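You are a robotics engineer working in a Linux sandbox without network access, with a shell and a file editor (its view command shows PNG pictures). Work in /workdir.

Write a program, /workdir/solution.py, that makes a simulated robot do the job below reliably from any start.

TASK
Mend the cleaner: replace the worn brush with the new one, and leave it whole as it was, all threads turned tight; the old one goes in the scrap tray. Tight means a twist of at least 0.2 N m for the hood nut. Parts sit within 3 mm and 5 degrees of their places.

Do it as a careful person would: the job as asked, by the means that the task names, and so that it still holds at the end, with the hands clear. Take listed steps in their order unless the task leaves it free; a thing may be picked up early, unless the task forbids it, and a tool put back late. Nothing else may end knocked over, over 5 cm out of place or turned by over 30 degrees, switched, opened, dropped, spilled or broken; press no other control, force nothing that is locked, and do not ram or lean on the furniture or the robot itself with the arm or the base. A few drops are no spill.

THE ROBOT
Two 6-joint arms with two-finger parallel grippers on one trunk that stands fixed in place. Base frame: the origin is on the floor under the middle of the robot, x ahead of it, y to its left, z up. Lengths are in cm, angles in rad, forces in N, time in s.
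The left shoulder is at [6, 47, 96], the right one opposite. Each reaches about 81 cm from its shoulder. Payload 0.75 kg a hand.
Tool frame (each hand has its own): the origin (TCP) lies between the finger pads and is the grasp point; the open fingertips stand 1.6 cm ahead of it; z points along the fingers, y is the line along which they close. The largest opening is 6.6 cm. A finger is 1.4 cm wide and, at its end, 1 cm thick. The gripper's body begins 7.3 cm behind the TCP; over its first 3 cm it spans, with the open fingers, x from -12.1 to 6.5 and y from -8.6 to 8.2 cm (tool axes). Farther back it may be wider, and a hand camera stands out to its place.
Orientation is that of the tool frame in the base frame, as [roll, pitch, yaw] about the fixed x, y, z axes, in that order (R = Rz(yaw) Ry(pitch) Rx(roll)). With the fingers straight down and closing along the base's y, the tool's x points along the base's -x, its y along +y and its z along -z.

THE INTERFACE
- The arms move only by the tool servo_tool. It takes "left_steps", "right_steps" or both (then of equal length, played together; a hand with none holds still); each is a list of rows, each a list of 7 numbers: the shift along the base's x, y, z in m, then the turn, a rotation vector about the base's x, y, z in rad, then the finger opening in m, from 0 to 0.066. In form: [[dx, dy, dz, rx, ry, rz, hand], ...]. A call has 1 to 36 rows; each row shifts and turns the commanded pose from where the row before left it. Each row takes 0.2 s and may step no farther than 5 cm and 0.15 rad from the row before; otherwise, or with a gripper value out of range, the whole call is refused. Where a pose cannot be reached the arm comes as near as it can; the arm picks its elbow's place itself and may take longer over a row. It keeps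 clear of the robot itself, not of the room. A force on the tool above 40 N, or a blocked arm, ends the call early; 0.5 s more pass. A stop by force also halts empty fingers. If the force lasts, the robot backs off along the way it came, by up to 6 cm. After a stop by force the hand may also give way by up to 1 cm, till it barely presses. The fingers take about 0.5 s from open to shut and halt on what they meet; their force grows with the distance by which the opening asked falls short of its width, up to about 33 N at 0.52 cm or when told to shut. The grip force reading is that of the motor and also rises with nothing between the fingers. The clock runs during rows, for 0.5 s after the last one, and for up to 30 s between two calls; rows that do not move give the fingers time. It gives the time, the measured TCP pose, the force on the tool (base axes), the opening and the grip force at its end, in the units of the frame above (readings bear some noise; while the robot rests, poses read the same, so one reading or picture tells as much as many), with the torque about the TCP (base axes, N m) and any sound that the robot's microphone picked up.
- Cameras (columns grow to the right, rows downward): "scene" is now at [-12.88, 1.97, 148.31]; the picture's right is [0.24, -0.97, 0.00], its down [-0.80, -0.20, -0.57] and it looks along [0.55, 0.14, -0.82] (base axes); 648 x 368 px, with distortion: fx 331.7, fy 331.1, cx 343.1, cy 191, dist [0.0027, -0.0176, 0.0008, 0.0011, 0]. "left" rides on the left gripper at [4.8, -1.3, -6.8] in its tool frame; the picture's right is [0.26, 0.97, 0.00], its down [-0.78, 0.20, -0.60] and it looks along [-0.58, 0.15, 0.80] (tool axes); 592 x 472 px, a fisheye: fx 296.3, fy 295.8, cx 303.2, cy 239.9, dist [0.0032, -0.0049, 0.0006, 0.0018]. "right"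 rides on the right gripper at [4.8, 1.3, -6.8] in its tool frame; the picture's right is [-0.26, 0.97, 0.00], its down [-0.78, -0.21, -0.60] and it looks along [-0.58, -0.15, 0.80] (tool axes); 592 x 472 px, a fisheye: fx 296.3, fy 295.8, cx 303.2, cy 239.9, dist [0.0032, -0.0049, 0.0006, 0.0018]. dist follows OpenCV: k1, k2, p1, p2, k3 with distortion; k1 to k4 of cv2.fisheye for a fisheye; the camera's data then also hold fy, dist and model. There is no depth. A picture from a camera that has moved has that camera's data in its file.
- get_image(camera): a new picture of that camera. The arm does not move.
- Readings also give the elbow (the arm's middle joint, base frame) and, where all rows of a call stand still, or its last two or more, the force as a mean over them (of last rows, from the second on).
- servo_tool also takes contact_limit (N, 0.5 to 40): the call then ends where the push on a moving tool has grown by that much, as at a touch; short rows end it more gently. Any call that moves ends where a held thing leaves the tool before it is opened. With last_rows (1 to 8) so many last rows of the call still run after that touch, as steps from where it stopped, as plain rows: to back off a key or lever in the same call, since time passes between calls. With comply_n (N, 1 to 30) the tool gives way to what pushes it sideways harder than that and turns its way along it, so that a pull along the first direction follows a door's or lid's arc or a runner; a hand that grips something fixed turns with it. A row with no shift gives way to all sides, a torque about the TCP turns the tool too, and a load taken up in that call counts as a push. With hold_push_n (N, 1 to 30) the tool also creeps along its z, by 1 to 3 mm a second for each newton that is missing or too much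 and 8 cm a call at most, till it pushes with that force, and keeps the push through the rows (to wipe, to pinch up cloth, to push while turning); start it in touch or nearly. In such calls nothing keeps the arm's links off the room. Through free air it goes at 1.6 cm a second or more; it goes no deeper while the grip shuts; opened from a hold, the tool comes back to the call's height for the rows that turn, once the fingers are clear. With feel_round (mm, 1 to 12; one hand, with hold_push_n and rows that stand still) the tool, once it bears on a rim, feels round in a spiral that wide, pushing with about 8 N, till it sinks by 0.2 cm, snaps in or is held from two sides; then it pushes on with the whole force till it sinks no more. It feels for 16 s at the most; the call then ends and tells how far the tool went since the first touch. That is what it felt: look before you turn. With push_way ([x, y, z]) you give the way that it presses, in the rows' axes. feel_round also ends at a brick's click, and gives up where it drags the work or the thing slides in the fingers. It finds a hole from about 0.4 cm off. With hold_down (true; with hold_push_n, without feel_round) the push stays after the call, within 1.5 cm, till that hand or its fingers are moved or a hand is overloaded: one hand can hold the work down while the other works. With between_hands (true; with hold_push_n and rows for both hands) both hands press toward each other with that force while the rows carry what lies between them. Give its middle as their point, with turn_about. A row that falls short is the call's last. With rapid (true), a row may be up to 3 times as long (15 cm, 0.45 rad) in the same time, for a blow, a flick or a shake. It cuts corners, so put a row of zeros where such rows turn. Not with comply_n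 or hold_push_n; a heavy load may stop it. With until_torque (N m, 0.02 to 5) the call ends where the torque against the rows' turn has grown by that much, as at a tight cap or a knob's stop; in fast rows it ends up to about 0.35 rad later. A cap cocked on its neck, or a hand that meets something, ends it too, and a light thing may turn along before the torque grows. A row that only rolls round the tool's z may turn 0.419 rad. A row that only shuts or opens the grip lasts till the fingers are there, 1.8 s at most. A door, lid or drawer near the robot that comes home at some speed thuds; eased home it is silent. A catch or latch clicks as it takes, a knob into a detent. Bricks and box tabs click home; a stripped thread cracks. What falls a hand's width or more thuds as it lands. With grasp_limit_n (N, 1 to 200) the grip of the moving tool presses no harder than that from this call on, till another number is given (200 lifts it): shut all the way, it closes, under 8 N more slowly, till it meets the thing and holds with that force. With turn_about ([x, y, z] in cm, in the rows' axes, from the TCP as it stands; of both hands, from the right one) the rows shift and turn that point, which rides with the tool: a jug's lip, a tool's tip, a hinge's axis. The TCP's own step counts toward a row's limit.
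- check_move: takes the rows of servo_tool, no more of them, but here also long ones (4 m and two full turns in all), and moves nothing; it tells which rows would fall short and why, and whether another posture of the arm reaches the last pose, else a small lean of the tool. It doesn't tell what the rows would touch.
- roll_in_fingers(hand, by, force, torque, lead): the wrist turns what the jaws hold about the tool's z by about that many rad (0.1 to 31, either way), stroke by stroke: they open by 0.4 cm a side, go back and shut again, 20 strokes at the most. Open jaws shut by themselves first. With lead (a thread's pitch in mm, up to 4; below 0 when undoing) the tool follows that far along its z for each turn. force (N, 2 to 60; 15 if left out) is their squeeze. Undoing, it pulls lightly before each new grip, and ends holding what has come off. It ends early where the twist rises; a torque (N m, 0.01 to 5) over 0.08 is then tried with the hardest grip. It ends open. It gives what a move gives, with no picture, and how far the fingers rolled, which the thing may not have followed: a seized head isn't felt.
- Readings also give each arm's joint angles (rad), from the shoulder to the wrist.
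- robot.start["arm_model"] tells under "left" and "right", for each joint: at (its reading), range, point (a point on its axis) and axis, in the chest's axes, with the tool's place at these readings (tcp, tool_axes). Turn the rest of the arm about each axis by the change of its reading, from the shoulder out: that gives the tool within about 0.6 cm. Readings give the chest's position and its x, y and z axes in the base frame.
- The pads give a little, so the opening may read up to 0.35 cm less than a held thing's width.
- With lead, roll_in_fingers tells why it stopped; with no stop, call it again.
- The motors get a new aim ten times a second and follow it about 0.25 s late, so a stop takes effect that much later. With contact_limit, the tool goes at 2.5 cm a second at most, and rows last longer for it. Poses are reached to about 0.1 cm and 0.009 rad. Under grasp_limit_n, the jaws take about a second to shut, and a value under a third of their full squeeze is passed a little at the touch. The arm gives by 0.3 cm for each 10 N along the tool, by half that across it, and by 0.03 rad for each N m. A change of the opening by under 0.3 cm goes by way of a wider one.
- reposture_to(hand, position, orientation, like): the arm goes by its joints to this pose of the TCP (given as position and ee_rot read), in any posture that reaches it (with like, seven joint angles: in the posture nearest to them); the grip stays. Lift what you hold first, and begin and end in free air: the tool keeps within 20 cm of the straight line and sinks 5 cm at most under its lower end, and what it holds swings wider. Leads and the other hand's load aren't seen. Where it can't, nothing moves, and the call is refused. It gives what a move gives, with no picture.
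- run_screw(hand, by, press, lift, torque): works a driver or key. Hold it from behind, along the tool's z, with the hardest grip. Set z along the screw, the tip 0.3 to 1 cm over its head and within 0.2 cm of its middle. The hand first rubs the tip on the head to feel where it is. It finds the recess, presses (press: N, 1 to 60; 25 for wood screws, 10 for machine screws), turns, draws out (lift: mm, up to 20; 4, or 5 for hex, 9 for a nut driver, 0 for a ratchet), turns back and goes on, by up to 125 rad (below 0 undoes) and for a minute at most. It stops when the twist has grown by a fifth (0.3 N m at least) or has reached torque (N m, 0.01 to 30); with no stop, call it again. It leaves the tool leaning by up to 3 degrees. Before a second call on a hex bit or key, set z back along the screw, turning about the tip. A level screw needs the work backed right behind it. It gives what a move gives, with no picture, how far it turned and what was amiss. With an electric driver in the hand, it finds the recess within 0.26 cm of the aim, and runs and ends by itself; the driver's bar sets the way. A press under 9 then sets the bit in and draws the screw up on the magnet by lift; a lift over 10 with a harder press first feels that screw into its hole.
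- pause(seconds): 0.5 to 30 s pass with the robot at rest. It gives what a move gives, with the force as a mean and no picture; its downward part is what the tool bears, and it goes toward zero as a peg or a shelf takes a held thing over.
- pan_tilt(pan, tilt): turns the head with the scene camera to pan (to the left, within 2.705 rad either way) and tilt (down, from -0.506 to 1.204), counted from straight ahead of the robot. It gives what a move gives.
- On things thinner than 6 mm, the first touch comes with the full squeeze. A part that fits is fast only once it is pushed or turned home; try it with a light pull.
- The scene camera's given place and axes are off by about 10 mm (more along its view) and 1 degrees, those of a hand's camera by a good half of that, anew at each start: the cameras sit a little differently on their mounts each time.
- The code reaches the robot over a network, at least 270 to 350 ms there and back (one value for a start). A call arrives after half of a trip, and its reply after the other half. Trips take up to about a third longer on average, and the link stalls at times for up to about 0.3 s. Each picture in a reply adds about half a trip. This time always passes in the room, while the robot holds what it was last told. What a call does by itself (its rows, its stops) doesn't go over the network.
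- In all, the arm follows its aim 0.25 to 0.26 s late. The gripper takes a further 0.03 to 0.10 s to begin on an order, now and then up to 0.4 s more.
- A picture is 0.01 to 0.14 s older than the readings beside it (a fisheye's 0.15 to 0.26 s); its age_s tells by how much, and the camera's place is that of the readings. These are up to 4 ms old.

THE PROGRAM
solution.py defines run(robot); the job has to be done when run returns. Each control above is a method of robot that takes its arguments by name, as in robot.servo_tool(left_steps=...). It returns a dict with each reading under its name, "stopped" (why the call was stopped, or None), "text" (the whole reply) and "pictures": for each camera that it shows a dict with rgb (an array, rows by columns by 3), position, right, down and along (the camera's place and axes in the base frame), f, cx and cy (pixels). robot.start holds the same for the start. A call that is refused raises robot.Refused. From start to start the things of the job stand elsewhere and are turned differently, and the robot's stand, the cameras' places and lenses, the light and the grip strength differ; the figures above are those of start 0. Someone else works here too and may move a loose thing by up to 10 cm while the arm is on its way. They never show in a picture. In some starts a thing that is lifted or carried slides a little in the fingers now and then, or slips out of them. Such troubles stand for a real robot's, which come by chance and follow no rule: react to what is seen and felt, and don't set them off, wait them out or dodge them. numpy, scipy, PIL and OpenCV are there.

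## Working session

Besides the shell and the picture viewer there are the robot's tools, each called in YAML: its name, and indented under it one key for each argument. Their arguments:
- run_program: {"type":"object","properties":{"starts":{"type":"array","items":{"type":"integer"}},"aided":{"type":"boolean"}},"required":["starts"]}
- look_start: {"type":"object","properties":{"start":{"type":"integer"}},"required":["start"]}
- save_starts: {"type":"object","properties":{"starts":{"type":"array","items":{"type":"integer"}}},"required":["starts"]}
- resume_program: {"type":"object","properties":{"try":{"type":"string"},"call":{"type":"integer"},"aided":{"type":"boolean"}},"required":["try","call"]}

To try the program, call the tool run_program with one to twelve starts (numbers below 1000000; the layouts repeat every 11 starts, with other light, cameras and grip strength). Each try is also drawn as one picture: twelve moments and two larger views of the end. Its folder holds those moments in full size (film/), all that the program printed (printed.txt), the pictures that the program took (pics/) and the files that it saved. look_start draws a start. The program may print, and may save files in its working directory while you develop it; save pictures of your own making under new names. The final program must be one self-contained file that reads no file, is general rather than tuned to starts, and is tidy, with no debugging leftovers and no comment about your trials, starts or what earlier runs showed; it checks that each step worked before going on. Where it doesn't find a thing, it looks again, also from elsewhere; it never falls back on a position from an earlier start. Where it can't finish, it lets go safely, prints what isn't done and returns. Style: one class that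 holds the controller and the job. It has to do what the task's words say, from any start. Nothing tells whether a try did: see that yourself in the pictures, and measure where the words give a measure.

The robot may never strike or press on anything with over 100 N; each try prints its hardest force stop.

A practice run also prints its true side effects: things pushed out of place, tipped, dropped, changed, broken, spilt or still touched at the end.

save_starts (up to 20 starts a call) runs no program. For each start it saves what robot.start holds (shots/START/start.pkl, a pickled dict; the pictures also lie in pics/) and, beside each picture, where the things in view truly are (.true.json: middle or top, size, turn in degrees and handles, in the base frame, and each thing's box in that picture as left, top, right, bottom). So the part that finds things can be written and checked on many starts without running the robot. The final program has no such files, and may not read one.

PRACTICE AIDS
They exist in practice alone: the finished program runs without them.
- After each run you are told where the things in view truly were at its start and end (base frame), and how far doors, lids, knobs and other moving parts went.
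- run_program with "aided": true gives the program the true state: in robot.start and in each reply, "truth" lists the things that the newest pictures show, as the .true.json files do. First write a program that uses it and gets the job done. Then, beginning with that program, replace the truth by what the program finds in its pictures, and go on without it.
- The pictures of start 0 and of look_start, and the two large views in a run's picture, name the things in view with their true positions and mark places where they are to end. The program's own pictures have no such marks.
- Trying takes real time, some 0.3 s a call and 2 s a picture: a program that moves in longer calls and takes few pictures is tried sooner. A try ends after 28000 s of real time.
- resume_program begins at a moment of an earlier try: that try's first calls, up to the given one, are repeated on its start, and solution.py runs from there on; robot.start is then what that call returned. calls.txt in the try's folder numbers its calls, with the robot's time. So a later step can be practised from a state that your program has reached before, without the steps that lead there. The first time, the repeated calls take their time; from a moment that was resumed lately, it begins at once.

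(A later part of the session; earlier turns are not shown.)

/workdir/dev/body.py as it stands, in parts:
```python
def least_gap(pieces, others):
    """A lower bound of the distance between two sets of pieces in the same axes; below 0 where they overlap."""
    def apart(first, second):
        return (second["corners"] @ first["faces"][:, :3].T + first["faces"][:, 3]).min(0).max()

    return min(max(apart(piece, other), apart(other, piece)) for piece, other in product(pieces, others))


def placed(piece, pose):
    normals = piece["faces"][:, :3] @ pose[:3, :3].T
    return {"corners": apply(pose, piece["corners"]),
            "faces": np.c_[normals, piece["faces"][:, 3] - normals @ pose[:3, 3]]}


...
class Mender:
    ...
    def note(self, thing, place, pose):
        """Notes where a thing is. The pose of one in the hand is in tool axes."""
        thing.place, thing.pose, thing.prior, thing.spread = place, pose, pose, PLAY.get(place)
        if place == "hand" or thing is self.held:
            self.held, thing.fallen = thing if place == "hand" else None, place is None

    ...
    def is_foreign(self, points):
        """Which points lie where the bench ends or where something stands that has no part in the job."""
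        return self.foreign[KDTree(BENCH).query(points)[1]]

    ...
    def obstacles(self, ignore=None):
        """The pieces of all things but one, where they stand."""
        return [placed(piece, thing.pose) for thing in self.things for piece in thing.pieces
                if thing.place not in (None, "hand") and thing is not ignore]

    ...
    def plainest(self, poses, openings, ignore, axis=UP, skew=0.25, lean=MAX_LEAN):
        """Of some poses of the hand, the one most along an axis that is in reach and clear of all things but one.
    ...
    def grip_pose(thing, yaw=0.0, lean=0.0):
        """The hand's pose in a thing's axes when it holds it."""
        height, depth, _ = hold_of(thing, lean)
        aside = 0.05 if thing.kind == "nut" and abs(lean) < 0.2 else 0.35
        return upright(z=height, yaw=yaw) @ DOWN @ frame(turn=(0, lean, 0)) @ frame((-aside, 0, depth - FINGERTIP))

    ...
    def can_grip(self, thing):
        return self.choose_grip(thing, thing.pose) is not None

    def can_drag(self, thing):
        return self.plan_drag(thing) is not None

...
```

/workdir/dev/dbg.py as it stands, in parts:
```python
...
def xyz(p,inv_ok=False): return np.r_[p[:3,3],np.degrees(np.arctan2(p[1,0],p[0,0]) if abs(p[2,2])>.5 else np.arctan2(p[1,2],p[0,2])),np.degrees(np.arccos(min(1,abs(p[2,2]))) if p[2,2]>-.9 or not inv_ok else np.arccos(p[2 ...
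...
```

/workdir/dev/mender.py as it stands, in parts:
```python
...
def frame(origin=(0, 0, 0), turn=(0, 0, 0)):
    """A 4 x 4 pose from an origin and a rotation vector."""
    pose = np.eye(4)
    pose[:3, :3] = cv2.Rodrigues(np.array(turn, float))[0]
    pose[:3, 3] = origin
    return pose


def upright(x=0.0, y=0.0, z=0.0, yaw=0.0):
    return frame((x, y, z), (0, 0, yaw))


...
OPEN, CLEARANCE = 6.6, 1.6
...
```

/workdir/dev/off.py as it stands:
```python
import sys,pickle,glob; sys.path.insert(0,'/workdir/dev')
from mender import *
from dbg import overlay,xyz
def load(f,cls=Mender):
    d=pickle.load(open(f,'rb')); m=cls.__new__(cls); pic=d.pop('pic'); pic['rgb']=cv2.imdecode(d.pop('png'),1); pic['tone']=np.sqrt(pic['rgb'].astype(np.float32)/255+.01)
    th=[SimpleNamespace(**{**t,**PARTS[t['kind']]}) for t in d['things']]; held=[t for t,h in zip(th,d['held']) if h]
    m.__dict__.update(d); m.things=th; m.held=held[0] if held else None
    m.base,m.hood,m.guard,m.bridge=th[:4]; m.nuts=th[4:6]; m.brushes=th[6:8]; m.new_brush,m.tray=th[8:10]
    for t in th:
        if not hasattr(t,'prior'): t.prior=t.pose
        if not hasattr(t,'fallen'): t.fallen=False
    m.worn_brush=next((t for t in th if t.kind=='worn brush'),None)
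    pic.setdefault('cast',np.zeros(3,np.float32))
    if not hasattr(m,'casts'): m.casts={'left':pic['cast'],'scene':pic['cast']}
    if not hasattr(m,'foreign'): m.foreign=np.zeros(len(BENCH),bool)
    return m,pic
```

```bash
cd /workdir/dev; grep -n "spot guard\|MISHAP" ../runs/046_start140/log.txt | tail -12 | cut -c1-150; cat t_drag.py | head -40; ls ../runs/057_start*/ck05*
```

```text
434:[ 292  698.5] MISHAP Trying again: the brush has moved.
560:[ 393  908.2]     spot guard True bench m=0.97 [18.13  8.6   0.03 -0.1   0.04]
564:[ 396  914.6]   spot guard True bench m=0.96 [18.1   8.75 -0.07 -0.03  0.05]
574:[ 402  930.8] MISHAP Trying again: the guard left the fingers.
594:[ 406  934.7]     spot guard True astray m=0.94 [  0.42 -13.04   1.11   8.58  10.74]
598:[ 408  941.8]     spot guard True astray m=0.86 [  0.42 -12.85   1.29   7.69  10.87]
601:[ 408  941.8] MISHAP Trying again: the hand has no room at the guard.
610:[ 414  958.8]     spot guard True astray m=0.85 [  0.45 -12.88   1.32   7.61  11.16]
613:[ 414  958.8] MISHAP Trying again: the hand has no room at the guard.
622:[ 420  976.8]     spot guard True astray m=0.96 [  0.42 -12.81   1.22   7.81  11.12]
625:[ 420  976.8] MISHAP Trying again: the hand has no room at the guard.
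634:[ 426  996.7]     spot guard True astray m=0.90 [  0.45 -12.78   1.19   7.66  11.37]
import os; os.environ['OMP_NUM_THREADS']='1'
import time
from off import *
np.set_printoptions(precision=2,suppress=True,linewidth=200)
def test(m,t,pose=None):
    if pose is not None: m.note(t,'bench',pose)
    t0=time.time(); g=m.choose_grip(t,t.pose)
    if g is not None: print(t.kind,xyz(t.pose),'grip',xyz(m.within_reach(t.pose@g)),'room %.2f'%m.room(m.within_reach(t.pose@g),t.width+1.6,m.obstacles(t))); return
    top=top_of(t); level=t.pose if t.round else upright(*top[:2],0,yaw_of(t.pose))
    try:
        o,touch,press,shift=m.plan_drag(t,level); print(t.kind,xyz(t.pose),'DRAG open %.1f'%o,xyz(m.within_reach(touch)),press,shift,'%.1fs'%(time.time()-t0))
    except RuntimeError as e: print(t.kind,xyz(t.pose),'FAIL','%.1fs'%(time.time()-t0))
m,pic=load('/workdir/runs/029_start132/ov/0302.pkl'); test(m,m.bridge)
m,pic=load('/workdir/runs/029_start132/ov/0316.pkl'); test(m,m.bridge)
for p in [(-17,-9,0,0),(-17,-11,0,.4),(-17,-11,0,-.4),(0,-8,0,0),(0,-6,0,0.1),(18,-5,0,0),(20,-10,0,0),(18,-2,0,.5),(0,5.6,0,0),(-17,1.3,0,0),(12,0,0,1.57),(10,-7,0,.3)]: test(m,m.bridge,upright(*p))
m,pic=load('/workdir/runs/029_start110/ov/0303.pkl'); test(m,m.bridge)
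m,pic=load('/workdir/runs/029_start110/ov/0344.pkl')
for p in [(0,6.85,0,0),(3,6.85,0,0),(5.6,6.85,0,0),(-3.8,7.26,0,.09),(0,7.5,0,0),(0,-7,0,0),(0,-9,0,0),(-8,14,0,0),(-6,11,0,.3)]: test(m,m.hood,upright(*p))
../runs/057_start110/ck05_213.pkl
../runs/057_start114/ck05_234.pkl
../runs/057_start122/ck05_231.pkl
../runs/057_start124/ck05_218.pkl
../runs/057_start125/ck05_245.pkl
../runs/057_start129/ck05_234.pkl
../runs/057_start132/ck05_221.pkl
../runs/057_start139/ck05_237.pkl
../runs/057_start140/ck05_265.pkl
../runs/057_start168/ck05_216.pkl
../runs/057_start171/ck05_230.pkl
../runs/057_start310/ck05_261.pkl
```

```bash
cd /workdir/dev; cat > t_mc.py <<'EOF'
import os,sys; os.environ['OMP_NUM_THREADS']='1'
import time,collections
from off import *
np.set_printoptions(precision=1,suppress=True,linewidth=200)
rng=np.random.default_rng(int(sys.argv[1])); C=collections.Counter()
for ck in sorted(glob.glob('/workdir/runs/057_start*/ck05*'))[int(sys.argv[1])::2]:
    n=int(ck[:-4].split('_')[-1]); d=os.path.dirname(ck)
    f=next(f for f in sorted(glob.glob(d+'/ov/*.pkl')) if int(f[-8:-4])>n)
    m,pic=load(f); t=m.bridge; m.held=None; k=0
    while k<12:
        p=upright(rng.normal(0,8),rng.uniform(-10,14),0,rng.normal(0,.3)); m.note(t,'bench',p)
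        own=[placed(t.pieces[0],p)]
        if least_gap(own,m.obstacles(t))<0.05 or m.is_foreign(own[0]['corners']).any(): continue
        k+=1
        if m.can_grip(t): r='centre'
        else:
            r=''
            for x in (2.5,4.5):
                grips=[p@frame((s*x,0,0))@m.grip_pose(t,yaw,lean/10) for s in(-1,1) for yaw in(0,np.pi) for lean in range(-8,9)]
                if m.plainest(grips,t.width+CLEARANCE,t) is not None: r='off%.1f '%x; break
            r+='drag' if m.can_drag(t) else 'nodrag'
            print(d[-8:],xyz(p),r,flush=True)
        C[r]+=1
print(C)
EOF
(timeout 550 python3 t_mc.py 0 > /tmp/mc0.txt &  timeout 550 python3 t_mc.py 1 > /tmp/mc1.txt; wait); cat /tmp/mc0.txt /tmp/mc1.txt
```

```text
start110 [14.4 10.   0.   6.1  0. ] nodrag
start110 [-10.2  -9.    0.   10.7   0. ] nodrag
start110 [-18.   -9.3   0.  -10.    0. ] drag
start110 [ 5.6 -8.4  0.  24.4  0. ] nodrag
start110 [-19.2  13.4   0.   -5.1   0. ] nodrag
start110 [ -3.8  -7.9   0.  -22.5   0. ] nodrag
start110 [ 8.7 -9.8  0.  -4.9  0. ] nodrag
start110 [-3.8 -7.9  0.   2.3  0. ] drag
start110 [-4.2 -7.7  0.   2.   0. ] drag
start110 [-5.  -6.9  0.   7.1  0. ] off4.5 nodrag
start110 [-0.9 -9.4  0.  -6.5  0. ] drag
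start122 [2.9 7.2 0.  5.5 0. ] nodrag
start122 [ -8.6  -8.2   0.  -29.3   0. ] nodrag
start122 [-1.5 -6.7  0.   6.6  0. ] nodrag
start122 [-11.   -7.4   0.   16.3   0. ] nodrag
start122 [-4.6 -7.7  0.   1.5  0. ] nodrag
start122 [-6.1 -5.9  0.  -7.6  0. ] nodrag
start122 [15.6 -5.3  0.  16.4  0. ] nodrag
start122 [-10.4  -8.2   0.  -18.    0. ] nodrag
start122 [ 9.2 -8.4  0.   5.7  0. ] nodrag
start122 [-2.8 -8.   0.   0.   0. ] nodrag
start122 [ 5.  -6.5  0.  -5.7  0. ] nodrag
start122 [ 6.9 -6.4  0.  13.8  0. ] nodrag
start125 [-10.   -9.5   0.   -5.5   0. ] nodrag
start125 [-15.2  -4.7   0.   -6.2   0. ] nodrag
start125 [ 6.1 -6.7  0.  13.5  0. ] nodrag
start125 [14.5  8.2  0.  15.4  0. ] nodrag
start125 [ 9.8 -9.8  0.  -9.4  0. ] nodrag
start125 [  6.   -9.3   0.  -11.6   0. ] nodrag
start125 [ 19.1  -4.1   0.  -12.9   0. ] nodrag
start125 [ 9.  -6.4  0.  20.   0. ] nodrag
start125 [11.  -5.2  0.   8.3  0. ] nodrag
start125 [ 1.1 -5.8  0.   2.6  0. ] nodrag
start125 [-5.1 -6.8  0.   5.1  0. ] nodrag
start125 [ -9.9  -6.7   0.  -25.2   0. ] nodrag
start132 [-5.5 -7.8  0.  13.   0. ] nodrag
start132 [10.2 -5.   0.  41.   0. ] nodrag
start132 [  1.6  -7.3   0.  -12.7   0. ] nodrag
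start132 [ 9.1 -9.7  0.  -7.8  0. ] nodrag
start132 [16.9 -3.5  0.   0.2  0. ] drag
start132 [ -0.7  -7.    0.  -12.1   0. ] nodrag
start132 [13.7 -9.2  0.   8.9  0. ] drag
start132 [ -3.3  -9.6   0.  -14.3   0. ] drag
start132 [-7.4 -5.5  0.  -1.8  0. ] off2.5 nodrag
start132 [-3.8 -9.7  0.  -9.9  0. ] nodrag
start132 [ 19.9  -8.9   0.  -17.9   0. ] nodrag
start140 [-19.   -2.3   0.  -24.1   0. ] drag
start140 [ 8.2 -9.6  0.  14.   0. ] nodrag
start140 [  4.8 -10.    0.    4.8   0. ] nodrag
start140 [12.1 -9.2  0.  28.6  0. ] nodrag
start140 [ 9.  -9.9  0.  -6.2  0. ] nodrag
start140 [  9.3  -7.9   0.  -14.1   0. ] nodrag
start140 [18.6 -8.   0.  -0.8  0. ] nodrag
start140 [ 9.9 -5.8  0.  -2.2  0. ] nodrag
start140 [ 8.4 -7.2  0.  25.2  0. ] nodrag
start140 [ 7.5 -9.3  0.   8.5  0. ] nodrag
start140 [11.6 -8.8  0.  10.   0. ] nodrag
start171 [ 6.  -8.5  0.  -0.6  0. ] off4.5 drag
start171 [ 2.7 -8.7  0.  -9.3  0. ] drag
start171 [-2.4 -8.3  0.  -9.3  0. ] drag
start171 [ 2.5 -7.8  0.  21.   0. ] off4.5 drag
start171 [-3.1 -6.3  0.   2.1  0. ] drag
start171 [-2.9 -6.6  0.  -5.3  0. ] drag
start171 [10.  -5.8  0.   5.8  0. ] off2.5 drag
Counter({'nodrag': 47, 'drag': 12, 'centre': 8, 'off4.5 drag': 2, 'off4.5 nodrag': 1, 'off2.5 nodrag': 1, 'off2.5 drag': 1})
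start114 [ 4.8 -6.8  0.  -5.   0. ] nodrag
start114 [-3.4 -6.1  0.   3.7  0. ] nodrag
start114 [4.7 6.4 0.  5.5 0. ] nodrag
start114 [  0.1  -8.1   0.  -18.8   0. ] nodrag
start114 [11.7 -6.8  0.  -0.9  0. ] nodrag
start114 [-13.4  13.3   0.   -9.9   0. ] off2.5 drag
start114 [  3.9  -9.6   0.  -16.    0. ] nodrag
start114 [ 1.3 -9.4  0.  21.1  0. ] nodrag
start114 [ -2.6  -6.8   0.  -11.4   0. ] nodrag
start114 [  3.4  -9.5   0.  -24.3   0. ] nodrag
start114 [  6.2  -7.8   0.  -19.4   0. ] nodrag
start114 [-12.3  -9.2   0.   -6.1   0. ] nodrag
start124 [ 2.6 -6.2  0.  -1.   0. ] nodrag
start124 [ 2.  -8.   0.  11.7  0. ] nodrag
start124 [  3.6  -9.5   0.  -14.8   0. ] nodrag
start124 [  5.   -7.8   0.  -17.7   0. ] nodrag
start124 [  3.5  -9.4   0.  -11.6   0. ] nodrag
start124 [-3.9 -8.7  0.   2.4  0. ] nodrag
start124 [ 11.5  -8.4   0.  -13.9   0. ] nodrag
start124 [ -0.6  -8.9   0.  -15.6   0. ] nodrag
start124 [  3.   -7.8   0.  -17.2   0. ] nodrag
start124 [-1.6 -6.2  0.   5.3  0. ] nodrag
start124 [-4.  -7.5  0.   3.   0. ] nodrag
start124 [11.  -6.   0.   6.2  0. ] nodrag
start129 [-17.1  -2.5   0.    0.5   0. ] drag
start129 [ 7.7 -7.8  0.  13.8  0. ] nodrag
start129 [-17.3  12.4   0.   -7.2   0. ] off2.5 drag
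start129 [ 8.  -9.8  0.  27.2  0. ] nodrag
start129 [ 14.2  -8.7   0.  -20.3   0. ] nodrag
start129 [10.3 -9.6  0.  12.9  0. ] nodrag
start129 [-19.3   5.1   0.   -6.8   0. ] off2.5 drag
start129 [20.2 -0.7  0.  -1.   0. ] nodrag
start129 [15.  13.   0.  15.1  0. ] off2.5 drag
start129 [ 5.1 -8.5  0.  -0.5  0. ] nodrag
start139 [ 3.6 -9.5  0.   3.4  0. ] nodrag
start139 [  4.6  -8.6   0.  -13.1   0. ] nodrag
start139 [-15.9  -5.4   0.   13.5   0. ] drag
start139 [20.  12.7  0.  15.8  0. ] off4.5 drag
start139 [ 15.9  -6.7   0.  -12.7   0. ] nodrag
start139 [ -3.6  -6.4   0.  -10.1   0. ] nodrag
start139 [ 0.5  9.9  0.  -5.2  0. ] nodrag
start139 [ 2.7 -9.4  0.  14.2  0. ] nodrag
start139 [ -9.4  -7.4   0.  -22.9   0. ] nodrag
start139 [ 2.3 -7.6  0.  11.9  0. ] nodrag
start139 [ 6.8 -9.1  0.  19.1  0. ] nodrag
start139 [ -2.4  -7.5   0.  -18.4   0. ] nodrag
start168 [16.6 -8.3  0.  -1.9  0. ] drag
start168 [ -3.7  -8.1   0.  -26.5   0. ] nodrag
start168 [-9.7 -7.5  0.   8.3  0. ] nodrag
start168 [-4.2 -7.9  0.   1.8  0. ] nodrag
start168 [ 9.3 -8.   0.  13.2  0. ] nodrag
start168 [-10.3  -8.6   0.   -1.7   0. ] nodrag
start168 [ 2.1 -9.2  0.  14.7  0. ] nodrag
start168 [ 4.3 -7.6  0.   3.6  0. ] nodrag
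start168 [ 2.1 -7.2  0.  13.   0. ] nodrag
start168 [ 13.    7.2   0.  -15.7   0. ] drag
start310 [  0.3  -8.8   0.  -24.9   0. ] nodrag
start310 [-1.8 -7.   0.  -1.4  0. ] nodrag
start310 [-4.3 -7.1  0.  -6.2  0. ] nodrag
start310 [ 22.3  -9.    0.  -20.9   0. ] nodrag
start310 [11.3 -6.4  0.  -6.6  0. ] nodrag
start310 [ 0.3 -6.8  0.   4.4  0. ] nodrag
start310 [-8.2 -9.1  0.  19.4  0. ] nodrag
start310 [-16.6  13.6   0.  -10.2   0. ] drag
start310 [ 5.1 -6.7  0.  20.   0. ] nodrag
start310 [-5.9 -9.1  0.  -2.9  0. ] nodrag
start310 [16.8 -4.   0.  -6.1  0. ] nodrag
start310 [-1.2 -8.3  0.  -3.9  0. ] nodrag
Counter({'nodrag': 58, 'drag': 5, 'off2.5 drag': 4, 'centre': 4, 'off4.5 drag': 1})
```

```bash
cd /workdir; ls; ls dev | head -100; wc -l dev/mender.py dev/body.py dev/geo.py; cat solution.py
```

```text
dev
pics
runs
shots
solution.py
start0
__pycache__
am.pkl
b2.py
b3.py
b4.py
b5.py
ba.py
ba2.py
base.py
bias.py
body.py
body_v1.py
body_v2.py
body_v3.py
body_v4.py
body_v5.py
body_v6.py
body_v7.py
body_v8.py
body_v9.py
body_v9a.py
build.sh
cfg.json
cl.pkl
crop.py
ctl.py
dbg.py
dims.py
drops.py
ed.py
ex.py
fc.txt
finger.pkl
fitcleaner.py
fitfinger.py
geo.py
geo_v7.py
geo_v8.py
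geo_v9.py
handv.py
kin.py
mender.py
mont.py
moves.py
off.py
ortho.py
plan.py
raw.py
replay.py
showlog.py
single_v7.py
sl
slides.py
t1.py
t2.py
t3.py
t_cal.py
t_col.py
t_col2.py
t_drag.py
t_first.py
t_head.py
t_held.py
t_mc.py
t_park.py
t_rec.py
t_rec2.py
t_room.py
t_slid.py
t_spot.py
t_tip.py
vis.py
x_hood.py
x_lie.py
x_moves.py
x_scen.py
x_tight.py
x_tight2.py
x_tip.py
x_tip2.py
  1680 dev/mender.py
  1482 dev/body.py
   198 dev/geo.py
  3360 total
import sys
sys.path.insert(0, '/workdir/dev')
from dbg import run
```

```bash
cd /workdir; sed -n 1,420p dev/mender.py
```

```text
"""Mends a tip cleaner: takes it apart, swaps the worn brush for the new one and puts it together again."""
from contextlib import suppress
from itertools import islice, product, tee
from types import SimpleNamespace

import cv2
import numpy as np
from numpy.linalg import inv, norm
from scipy.linalg import block_diag, eigh
from scipy.ndimage import gaussian_filter1d
from scipy.spatial import ConvexHull, KDTree
from scipy.spatial.transform import Rotation

UP = np.array([0.0, 0.0, 1.0])
QUARTER = np.pi / 2


def frame(origin=(0, 0, 0), turn=(0, 0, 0)):
    """A 4 x 4 pose from an origin and a rotation vector."""
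    pose = np.eye(4)
    pose[:3, :3] = cv2.Rodrigues(np.array(turn, float))[0]
    pose[:3, 3] = origin
    return pose


def upright(x=0.0, y=0.0, z=0.0, yaw=0.0):
    return frame((x, y, z), (0, 0, yaw))


def yaw_of(pose):
    return np.arctan2(pose[1, 0], pose[0, 0])


def from_axes(axes, origin):
    return frame(origin, Rotation.from_matrix(np.transpose(axes)).as_rotvec())


def apply(pose, points):
    return np.asarray(points) @ pose[:3, :3].T + pose[:3, 3]


def moved(pose, twist):
    """The pose shifted by twist[:3] and turned about its own origin by twist[3:]."""
    result = frame(turn=twist[3:]) @ pose
    result[:3, 3] = pose[:3, 3] + twist[:3]
    return result


def between(start, end):
    """The twist that moves one pose to another."""
    turn = Rotation.from_matrix(end[:3, :3] @ start[:3, :3].T).as_rotvec()
    return np.r_[end[:3, 3] - start[:3, 3], turn]


def unit(vectors):
    return vectors / (norm(vectors, axis=-1, keepdims=True) + 1e-12)


def project(picture, points):
    """Pixels of points given in the camera's axes."""
    x, y, z = np.moveaxis(points, -1, 0)
    k = picture["dist"]
    radius = np.hypot(x, y) + 1e-9
    if picture["model"] == "fisheye":
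        angle = np.arctan2(radius, z)
        scale = angle * np.polyval([k[3], k[2], k[1], k[0], 1], angle ** 2) / radius
    else:
        z = np.maximum(z, 0.5 * radius)
        scale = np.polyval([k[4], k[1], k[0], 1], (radius / z) ** 2) / z
    return np.stack([x * scale * picture["f"] + picture["cx"], y * scale * picture["fy"] + picture["cy"]], -1)


def sample(image, pixels, outside=0.0):
    pixels = np.asarray(pixels, np.float32)
    if not pixels.size:
        return np.zeros(pixels.shape[:-1] + image.shape[2:])
    return cv2.remap(image, pixels[..., 0], pixels[..., 1], cv2.INTER_LINEAR, borderValue=outside)


def log_colours(picture):
    return np.log(cv2.GaussianBlur(picture["rgb"].astype(np.float32), (0, 0), 0.7) + 8)


def colour_cast(picture):
    """A camera's cast, as logarithms, from a wide view, most of which is grey."""
    logs = log_colours(picture)
    return np.median(logs - logs[..., 1:2], (0, 1))


def in_picture(picture, pixels, margin=6):
    size = np.array(picture["rgb"].shape[1::-1])
    inside = np.all((pixels > margin) & (pixels < size - margin), -1)
    if picture["model"] == "fisheye":
        inside &= norm(pixels - size / 2, axis=-1) < 0.515 * size[0]
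    return inside


def solid(corners, edges=np.zeros((0, 13)), side=None):
    """A convex piece: its corners, faces, edge samples and, if round, its side (radius, bottom, top, x).

    An edge sample is a point, its tangent, the normals of the two faces that meet there and a fillet radius.
    """
    corners = np.array(corners, float)
    faces = np.unique(ConvexHull(corners).equations.round(6), axis=0)
    return {"corners": corners, "faces": faces, "edges": edges, "side": side}


def rim(radius, z, x, facing, count):
    angles = np.arange(count) * 2 * np.pi / count
    out = np.c_[np.cos(angles), np.sin(angles), np.zeros(count)]
    return np.c_[out * radius + [x, 0, z], np.cross(UP, out), np.tile(facing * UP, (count, 1)), out, np.zeros(count)]


def bores(holes, z, facing=1):
    rims = [rim(radius, z, x, facing, 12) for x, radius in holes]
    for edges in rims:
        edges[:, 9:12] = facing * UP
    return rims


def drum(radius, bottom, top, x=0.0, bore=None):
    count = 28 if radius > 1 else 12
    rims = [rim(radius, top, x, 1, count), rim(radius, bottom, x, -1, count)]
    holes = [(x, bore)] if bore else []
    edges = np.vstack(rims + bores(holes, top) + bores(holes, bottom, -1))
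    return solid(np.vstack(rims)[:, :3], edges, (radius, bottom, top, x))


def block(length, width, bottom, top, fillet=0.0, holes=()):
    half = np.array([length, width, top - bottom]) / 2
    middle = UP * (top + bottom) / 2
    edges = bores(holes, top)
    for along, (first, second) in enumerate([(1, 2), (2, 0), (0, 1)]):
        count = max(2, int(round(half[along])) * 4)
        tangent = np.eye(3)[along]
        steps = np.linspace(-1, 1, count)[:, None] * tangent * (half[along] - fillet - 0.25)
        for a in (-np.eye(3)[first], np.eye(3)[first]):
            for b in (-np.eye(3)[second], np.eye(3)[second]):
                points = middle + (a + b) * (half - fillet) + steps
                edges.append(np.c_[points, np.tile([*tangent, *a, *b, fillet], (count, 1))])
    signs = np.array([[a, b, c] for a in (-1, 1) for b in (-1, 1) for c in (-1, 1)])
    return solid(middle + signs * half, np.vstack(edges))


def outline(piece, eye):
    """A piece's edges as seen from eye: points, tangents, outward directions, and which are seen, which bound it."""
    edges = piece["edges"]
    points, tangents, first, second, fillet = edges[:, :3], edges[:, 3:6], edges[:, 6:9], edges[:, 9:12], edges[:, 12:]
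    rays = unit(eye - points)
    facing = np.c_[np.sum(first * rays, 1), np.sum(second * rays, 1)]
    outward = unit(np.cross(tangents, rays))
    outward *= np.where(np.sum(outward * (first + second), 1) < 0, -1, 1)[:, None]
    bounding = (facing.max(1) > 0.03) & (facing.min(1) < 0.03)
    seen = bounding | ((facing.min(1) > 0.03) & (fillet[:, 0] == 0))
    points = points + fillet * outward
    if piece["side"]:
        radius, bottom, top, x = piece["side"]
        distance = np.hypot(eye[0] - x, eye[1])
        heights = np.linspace(bottom, top, 4 + 2 * int(top - bottom))[1:-1]
        sides = np.repeat([-1, 1], len(heights))
        angles = np.arctan2(eye[1], eye[0] - x) + sides * np.arccos(min(1, radius / distance))
        out = np.c_[np.cos(angles), np.sin(angles), 0 * angles]
        clear = np.full(len(out), distance > 1.5 * radius + 1)
        points = np.vstack([points, out * radius + [x, 0, 0] + np.tile(heights, 2)[:, None] * UP])
        tangents, outward = np.vstack([tangents, 0 * out + UP]), np.vstack([outward, out])
        seen, bounding = np.r_[seen, clear], np.r_[bounding, clear]
    return points, tangents, outward, seen, bounding


def screened(piece, eye, points, margin):
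    """Which points the piece, grown by margin, hides from eye."""
    faces = piece["faces"]
    start = faces[:, :3] @ eye + faces[:, 3] - margin
    slope = (points - eye) @ faces[:, :3].T
    crossing = -start / np.where(slope == 0, 1e-12, slope)
    enter = np.where(slope < 0, crossing, -np.inf).max(-1)
    leave = np.where(slope >= 0, crossing, np.inf).min(-1)
    return (enter < leave) & (enter < 1) & (leave > 0)


def match_edges(picture, points, tangents, outward, reach, dark_inside=False):
    """Looks across each edge (camera axes) for a step in colour: its offset in pixels, its weight, pixels per cm."""
    pixels = project(picture, points)
    along = unit(project(picture, points + 0.01 * tangents) - pixels)
    across = along[:, ::-1] * [-1, 1]
    scale = np.sum((project(picture, points + 0.01 * outward) - pixels) * across, 1) / 0.01
    across *= np.sign(scale)[:, None]
    offsets = np.arange(-reach - 2, reach + 2.1, 0.5)
    line = pixels[:, None] + offsets[:, None] * across[:, None]
    profile = sum(sample(picture["tone"], line + shift * along[:, None]) for shift in (-1, 0, 1)) / 3
    slope = 2 * gaussian_filter1d(profile, 1.2, axis=1, order=1)[:, 3:-3]
    strength = np.maximum(slope.sum(2), 0) / 3 ** 0.5 if dark_inside else norm(slope, axis=2)
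    before, here, after, offsets = strength[:, :-2], strength[:, 1:-1], strength[:, 2:], offsets[4:-4]
    peaks = (here > before) & (here >= after) & (here > 0.012)
    best = np.arange(len(points)), np.argmax(peaks * np.sqrt(here) * np.exp(-1.4 * (offsets / reach) ** 2), 1)
    before, here, after = before[best], here[best], after[best]
    offset = offsets[best[1]] + 0.25 * (before - after) / np.minimum(before - 2 * here + after, -1e-9)
    return np.where(peaks[best], offset, 0), peaks[best] * np.minimum(here / 0.06, 1), np.abs(scale)


def least_gap(pieces, others):
    """A lower bound of the distance between two sets of pieces in the same axes; below 0 where they overlap."""
    def apart(first, second):
        return (second["corners"] @ first["faces"][:, :3].T + first["faces"][:, 3]).min(0).max()

    return min(max(apart(piece, other), apart(other, piece)) for piece, other in product(pieces, others))


def placed(piece, pose):
    normals = piece["faces"][:, :3] @ pose[:3, :3].T
    return {"corners": apply(pose, piece["corners"]),
            "faces": np.c_[normals, piece["faces"][:, 3] - normals @ pose[:3, 3]]}


def corners_of(thing):
    return np.vstack([piece["corners"] for piece in thing.pieces])


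def silhouette(thing, eye, depth):
    """Points of a thing's outline as seen from eye, in its axes, and steps of some depth outward from them."""
    points, _, outward, _, bounding = map(np.concatenate, zip(*(outline(piece, eye) for piece in thing.pieces)))
    for piece in thing.pieces:
        bounding &= ~screened(piece, eye, 2 * (points + depth * outward) - eye, 0)
    return points[bounding], depth * outward[bounding]


def top_of(thing):
    """The point over a thing's middle at the height of its highest corner."""
    middle = apply(thing.pose, thing.pieces[0]["corners"].mean(0))
    return np.r_[middle[:2], apply(thing.pose, corners_of(thing))[:, 2].max()]


def levelled(thing):
    """The pose that a thing takes on the bench once it no longer leans on anything."""
    return thing.pose if thing.round else upright(*top_of(thing)[:2], 0, yaw_of(thing.pose))


def on_side(thing, pose):
    return thing.kind == "hood" and abs(pose[2, 2]) < 0.7


def grip_axes(thing, pose):
    """The axes, in a thing's own, in which it is gripped: the hood on its side is taken by its top and its foot."""
    middle = frame(thing.pieces[0]["corners"].mean(0))
    return middle @ frame(turn=(-QUARTER * np.sign(pose[2, 1]) * on_side(thing, pose), 0, 0)) @ inv(middle)


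def hold_of(thing, lean):
    """The grip's height, the fingertips' reach past it and its width, for a hand that leans on a thing."""
    leans, *columns = zip(*thing.grips)
    return [np.interp(abs(lean), leans, column) for column in columns]


def holes_of(thing):
    """Where its pins go into a part."""
    height = STUD_TOP - thing.entry if thing.kind == "hood" else 0
    return np.array([(x, 0, height) for x in ((0,) if thing.round else (-STUD_X, STUD_X))])


def resting(thing, tilt=(0, 0)):
    """The pose of a thing that is tipped about its x and y and lies on the origin."""
    pose = frame(turn=(*tilt, 0)) @ frame(-thing.pieces[0]["corners"].mean(0))
    return frame(-UP * apply(pose, corners_of(thing))[:, 2].min()) @ pose


def fanned(thing, attitude, reach):
    """An attitude, turned about the vertical to either side, where that changes the thing's outline."""
    step = 0.25 if thing.round else 0.1
    count = 0 if thing.round and abs(attitude[2, 2]) > 0.9 else round(reach / step)
    return [upright(yaw=index * step) @ attitude for index in range(-count, count + 1)]


def either_way(*tilts):
    return [(0, 0)] + [(sign * x, sign * y) for x, y in tilts for sign in (1, -1)]


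def cuboid(xs, ys, zs):
    return solid(list(product(xs, ys, zs)))


def grid(centre, reach, step):
    """Points round a centre, out to reach (x, y, z)."""
    axes = [np.arange(-round(r / step), round(r / step) + 1) * step for r in reach]
    return np.stack(np.meshgrid(*axes), -1).reshape(-1, 3) + centre


def spread(*deviations):
    return np.diag(np.square(deviations))


# The cleaner's axes: origin on the bench under its middle, x along it, y towards the arm, z up. Lengths in cm.
STUD_X, STUD_TOP, SPINDLE_X, SPINDLE_TOP, CLEANER_TOP = 5.6, 12.0, 1.725, 9.8, 12.6
HOOD_WIDTH, HOOD_HEIGHT = 5.2, 6.1
PITCH, THREAD = 0.1, 0.65
PULL = 3.8
# Readings of the wrist's torque (N m), which hold about 0.05 of friction: on the seat, jammed, tight, not to be passed.
SEATED_TORQUE, JAM_TORQUE, TIGHT_TORQUE, FULL_TORQUE = 0.14, 0.19, 0.27, 0.38

# seat: height of the underside when fitted; entry: that height when the holes meet their pins;
# grips: for some leans of the hand on the part (rad), the grip's height, the fingertips' reach past it, and its width;
# tilts: how it may come to lie, as turns about its x and y.
HUB = drum(0.76, 2.97, 4.6, bore=0.38)
TUMBLES = either_way((0, QUARTER)) + [(0, np.pi)]
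BRUSH = dict(seat=4.4, entry=SPINDLE_TOP, round=True, tilts=TUMBLES,
             grips=[(0, 3.85, 0.4, 1.5), (0.5, 4.05, 0.4, 1.5), (0.6, 1.9, 0.8, 2.85), (1.6, 1.7, 0.8, 2.85),
                    (2.4, 1.1, 0.8, 2.85), (3.1, 0.8, 0.6, 2.85)])
PLATE = dict(entry=STUD_TOP, round=False,
             tilts=either_way((0.4, 0), (0.8, 0), (1.4, 0), (0, 0.14), (0, 0.28), (0, 0.45)))
PARTS = {
    "base": dict(colour="grey", seat=0.0, round=False, pieces=[
        block(16.0, 8.4, -0.5, 4.3, fillet=0.55), cuboid((-10.3, 10.3), (-1.4, 1.4), (0, 0.4))] + [
        piece for side in (-1, 1) for piece in (
            drum(0.59, 4.3, 9.3, side * STUD_X), drum(0.25, 9.3, 11.95, side * STUD_X),
            drum(0.57, 4.3, 4.4, side * SPINDLE_X), drum(0.29, 4.4, 9.78, side * SPINDLE_X))]),
    "tray": dict(colour="gold", seat=0.0, entry=0.0, round=False, tilts=either_way(),
                 pieces=[block(9.0, 9.0, 0, 2.3, fillet=0.3)]),
    "brush": dict(BRUSH, colour="gold", pieces=[drum(1.5, 0, 2.97, bore=0.38), HUB]),
    "worn brush": dict(BRUSH, colour="grey", pieces=[drum(1.355, 0, 2.97, bore=0.38), HUB]),
    "bridge": dict(PLATE, colour="grey", seat=9.3, grips=[(0, 0.55, 0.4, 2.4), (0.8, 0.87, 0.4, 2.4)], pieces=[
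        block(13.2, 2.42, 0, 0.8, holes=[(x, 0.35) for x in (-STUD_X, -SPINDLE_X, SPINDLE_X, STUD_X)] + [(0, 0.58)])]),
    "guard": dict(PLATE, colour="red", seat=10.4, grips=[(0, 0.55, 0.4, 3.2), (0.8, 0.87, 0.4, 3.2)], pieces=[
        block(13.4, 3.2, 0, 0.8, holes=[(-STUD_X, 0.35), (STUD_X, 0.35), (0, 0.5)])]),
    "hood": dict(colour="grey", seat=4.3, entry=STUD_TOP - 5.8, round=False,
                 tilts=either_way((0, 0.14), (0.2, 0), (0.45, 0), (0, 0.35), (0.5, 0.3), (0.5, -0.3), (QUARTER, 0)),
                 grips=[(0, 4.4, 0.4, HOOD_WIDTH), (0.8, 4.7, 0.4, HOOD_WIDTH)], pieces=[
                     block(14.6, HOOD_WIDTH, 0, HOOD_HEIGHT, holes=[(-STUD_X, 0.375), (STUD_X, 0.375), (0, 0.8)])]),
    "nut": dict(colour="grey", seat=11.2, entry=STUD_TOP, round=True, tilts=TUMBLES,
                grips=[(0, 0.9, 0.4, 2.5), (0.8, 1.2, 0.7, 2.5), (1.6, 0.9, 0.8, 2.5), (2.4, 0.5, 0.6, 2.5),
                       (3.1, 0.7, 0.4, 2.5)],
                pieces=[drum(1.26, 0.4, 1.4, bore=0.36), drum(0.75, 0, 0.4, bore=0.34)]),
}

# The hand, in tool axes. A finger's y counts outward from its own face.
FINGERTIP = 1.6
HAND = [cuboid((-2.9, 2.9), (-8.6, 8.6), (-10.8, -7.3)), cuboid((2.9, 6.6), (-2.6, 0), (-10.2, -6.6)),
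        cuboid((-12.1, -2.9), (-2.5, 2.5), (-15, -10)), cuboid((-3.8, 3.8), (-3.8, 3.8), (-23, -10.8))]
FINGER_BULK = [[(x, y, 1.0) for x in (-0.8, 1.0) for y in (0, 1)]
               + [(x, y, z) for x in (-3.1, 3.1) for y in (0.5, 3) for z in (-5, -7.3)]]
FINGER_SHADE = [[(x, y, 1.62) for x in (-0.09, 0.91) for y in (0, 0.2)]
                + [(x, y, -4.6) for x in (-2.35, 2.25) for y in (0.6, 3)],
                [(x, y, z) for y in (0.6, 2.8) for x, z in (
                    (1.5, -2.6), (2.2, -3.0), (2.65, -3.8), (2.75, -7.5), (-2.3, -7.5), (-2.3, -4.6))]]
# A finger's outline in the hand's camera: from, to, outward, samples.
FINGER_EDGES = [((0.71, -0.007, 1.6), (0.11, -0.007, 1.6), (0, -1, 0), 8),
                ((-0.16, 0.016, 1.37), (-1.705, 0.458, -3.01), (-1, -1, 0), 30),
                ((0.946, 0.304, 1.355), (1.447, 1.358, -1.03), (0, 1, 1), 20)]

# The arm: its six joints among the seven readings; how far each sags, trails its command and gives for 1 N cm (rad).
JOINTS = [0, 1, 3, 4, 5, 6]
SAG = np.array([0.0, 21.0, 6.0, 0.0, 0.0, 0.0]) * 1e-3
FRICTION = np.array([2.7, 13.0, 4.4, 3.8, 4.5, 2.4]) * 1e-3
GIVE = np.array([10.0, 7.0, 5.5, 55.0, 18.0, 100.0]) * 1e-5
WRIST_TO_TCP, WRIST_REACH = 19.97, 59.0
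TRUNK = cuboid((-25, 21), (-60, 60), (0, 85.5))
GENTLE_GRIP, FIRM_GRIP, BEARING = 10, 200, 14
OPEN, CLEARANCE = 6.6, 1.6
# Angles (rad): half a stroke of the wrist, the most for forearm and wrist, the wrist's least bend, the hand's leans.
ROLL_SPAN, ROLL_LIMITS, LEAST_BEND = 2.5, (2.9, 2.7), 0.3
MAX_LEAN, RIGHTING_LEAN = 0.9, 1.25
STANDBY = {"left": (30, 45, 112), "right": (25, -25, 108)}
TRIES, STROKES = 5, 16
TIP_ERROR, WIDTH_ERROR, HELD_MARGIN = 0.6, 0.35, 0.2
FAIR_MATCH, GOOD_MATCH, SURE_MATCH, CLOSE_MATCH = 0.45, 0.65, 0.75, 0.85
DOWN = frame(turn=(0, np.pi, 0))
ASIDE = upright(20, 9, 22) @ DOWN

# How far a thing may be from where it is thought to be, by where it is: shifts (cm) and turns (rad).
PLAY = {"fixed": spread(*[0.002] * 3, *[1e-4] * 3), "cleaner": spread(0.06, 0.06, 0.04, 0.002, 0.002, 0.008),
        "bench": spread(1.0, 1.0, 0.1, 0.005, 0.005, 0.2), "astray": spread(1.0, 1.0, 0.4, 0.1, 0.1, 0.2),
        "hand": spread(0.4, 0.05, 0.4, 0.015, 0.03, 0.02)}
LOOSE = ("bench", "astray")
BENCH = grid((0, 0, 0), (32, 24, 0), 1.0)
# Grades of a place to park: cost, margin round the part, room and lean of the hand, whether it spares others' places.
PARKING_GRADES = [(0, 2.2, 0.7, 0.06, True), (5, 1.4, 0.7, 0.06, True), (40, 1.0, 0.4, 0.13, True),
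                  (80, 1.0, 0.4, 0.13, False), (120, 0.7, 0.15, 0.5, False)]
# Places from which to look over the bench: x, y and the wrist's roll.
LOOKOUTS = [(4, 2, 1.0), (-12, 8, 1.0), (18, 8, 1.0), (0, 6, -0.8), (0, 0, 2.4), (-14, 0, 2.4), (14, 2, 2.4),
            (-4, 2, -2.2)]


class Mender:
    """Changes the cleaner's worn brush with the left arm, guided by the hand's camera."""

    def __init__(self, robot):
        self.robot = robot
        self.reading = robot.start
        model = robot.start["arm_model"]["left"]
        chest = np.array(robot.start["chest position"])
        self.zero = np.array(model["at"])[JOINTS]
        self.limits = np.array(model["range"])[JOINTS]
        self.pivots = np.array(model["point"])[JOINTS] + chest
        self.axes = unit(np.array(model["axis"])[JOINTS])
        self.tool = from_axes(model["tool_axes"], model["tcp"] + chest)
        self.mount = inv(self.tool) @ self.given_pose(robot.start["pictures"]["left"])
        self.casts = {camera: colour_cast(picture) for camera, picture in robot.start["pictures"].items()}
        self.opening = OPEN
        self.command, self.aim = self.joints, self.forward(self.joints)[0]
        self.drive = np.array([np.zeros(6), SAG, FRICTION])
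        self.drive_doubt = spread(*[0.1] * 3, *[0.004] * 3, *(0.002 + 0.2 * SAG), *(0.3 * FRICTION))
        self.reset_model(np.eye(4))
        self.things, self.held = [], None
        self.free, self.foreign = np.zeros(len(BENCH), bool), np.zeros(len(BENCH), bool)
        self.base = self.add("base", "fixed")
        self.hood, self.guard, self.bridge = (self.add(kind, "cleaner") for kind in ("hood", "guard", "bridge"))
        self.nuts = [self.add("nut", "cleaner", x) for x in (-STUD_X, STUD_X)]
        self.brushes = [self.add("brush", "cleaner", x) for x in (-SPINDLE_X, SPINDLE_X)]
        self.new_brush, self.tray, self.worn_brush = self.add("brush", None), self.add("tray", None), None

    def reset_model(self, stand):
        """Starts the arm's model afresh from a rough pose of the robot in the cleaner's axes."""
        self.stand = self.head = stand
        self.offsets, self.flange, self.last_seen_from = np.zeros(6), np.eye(4), self.joints
        self.doubt = spread(0.01, *[0.03] * 4, 0.02, 1.5, 1.5, 1.5, 0.04, *[0.04] * 3, *[0.004] * 3)

    def add(self, kind, place, x=0.0):
        thing = SimpleNamespace(**PARTS[kind], kind=kind, place=place, spread=PLAY.get(place), parking=None,
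                                fallen=False, match=0.0)
        thing.pose = thing.prior = thing.home = upright(x, 0, thing.seat)
        thing.width = hold_of(thing, 0)[2] if "grips" in PARTS[kind] else None
        self.things.append(thing)
```

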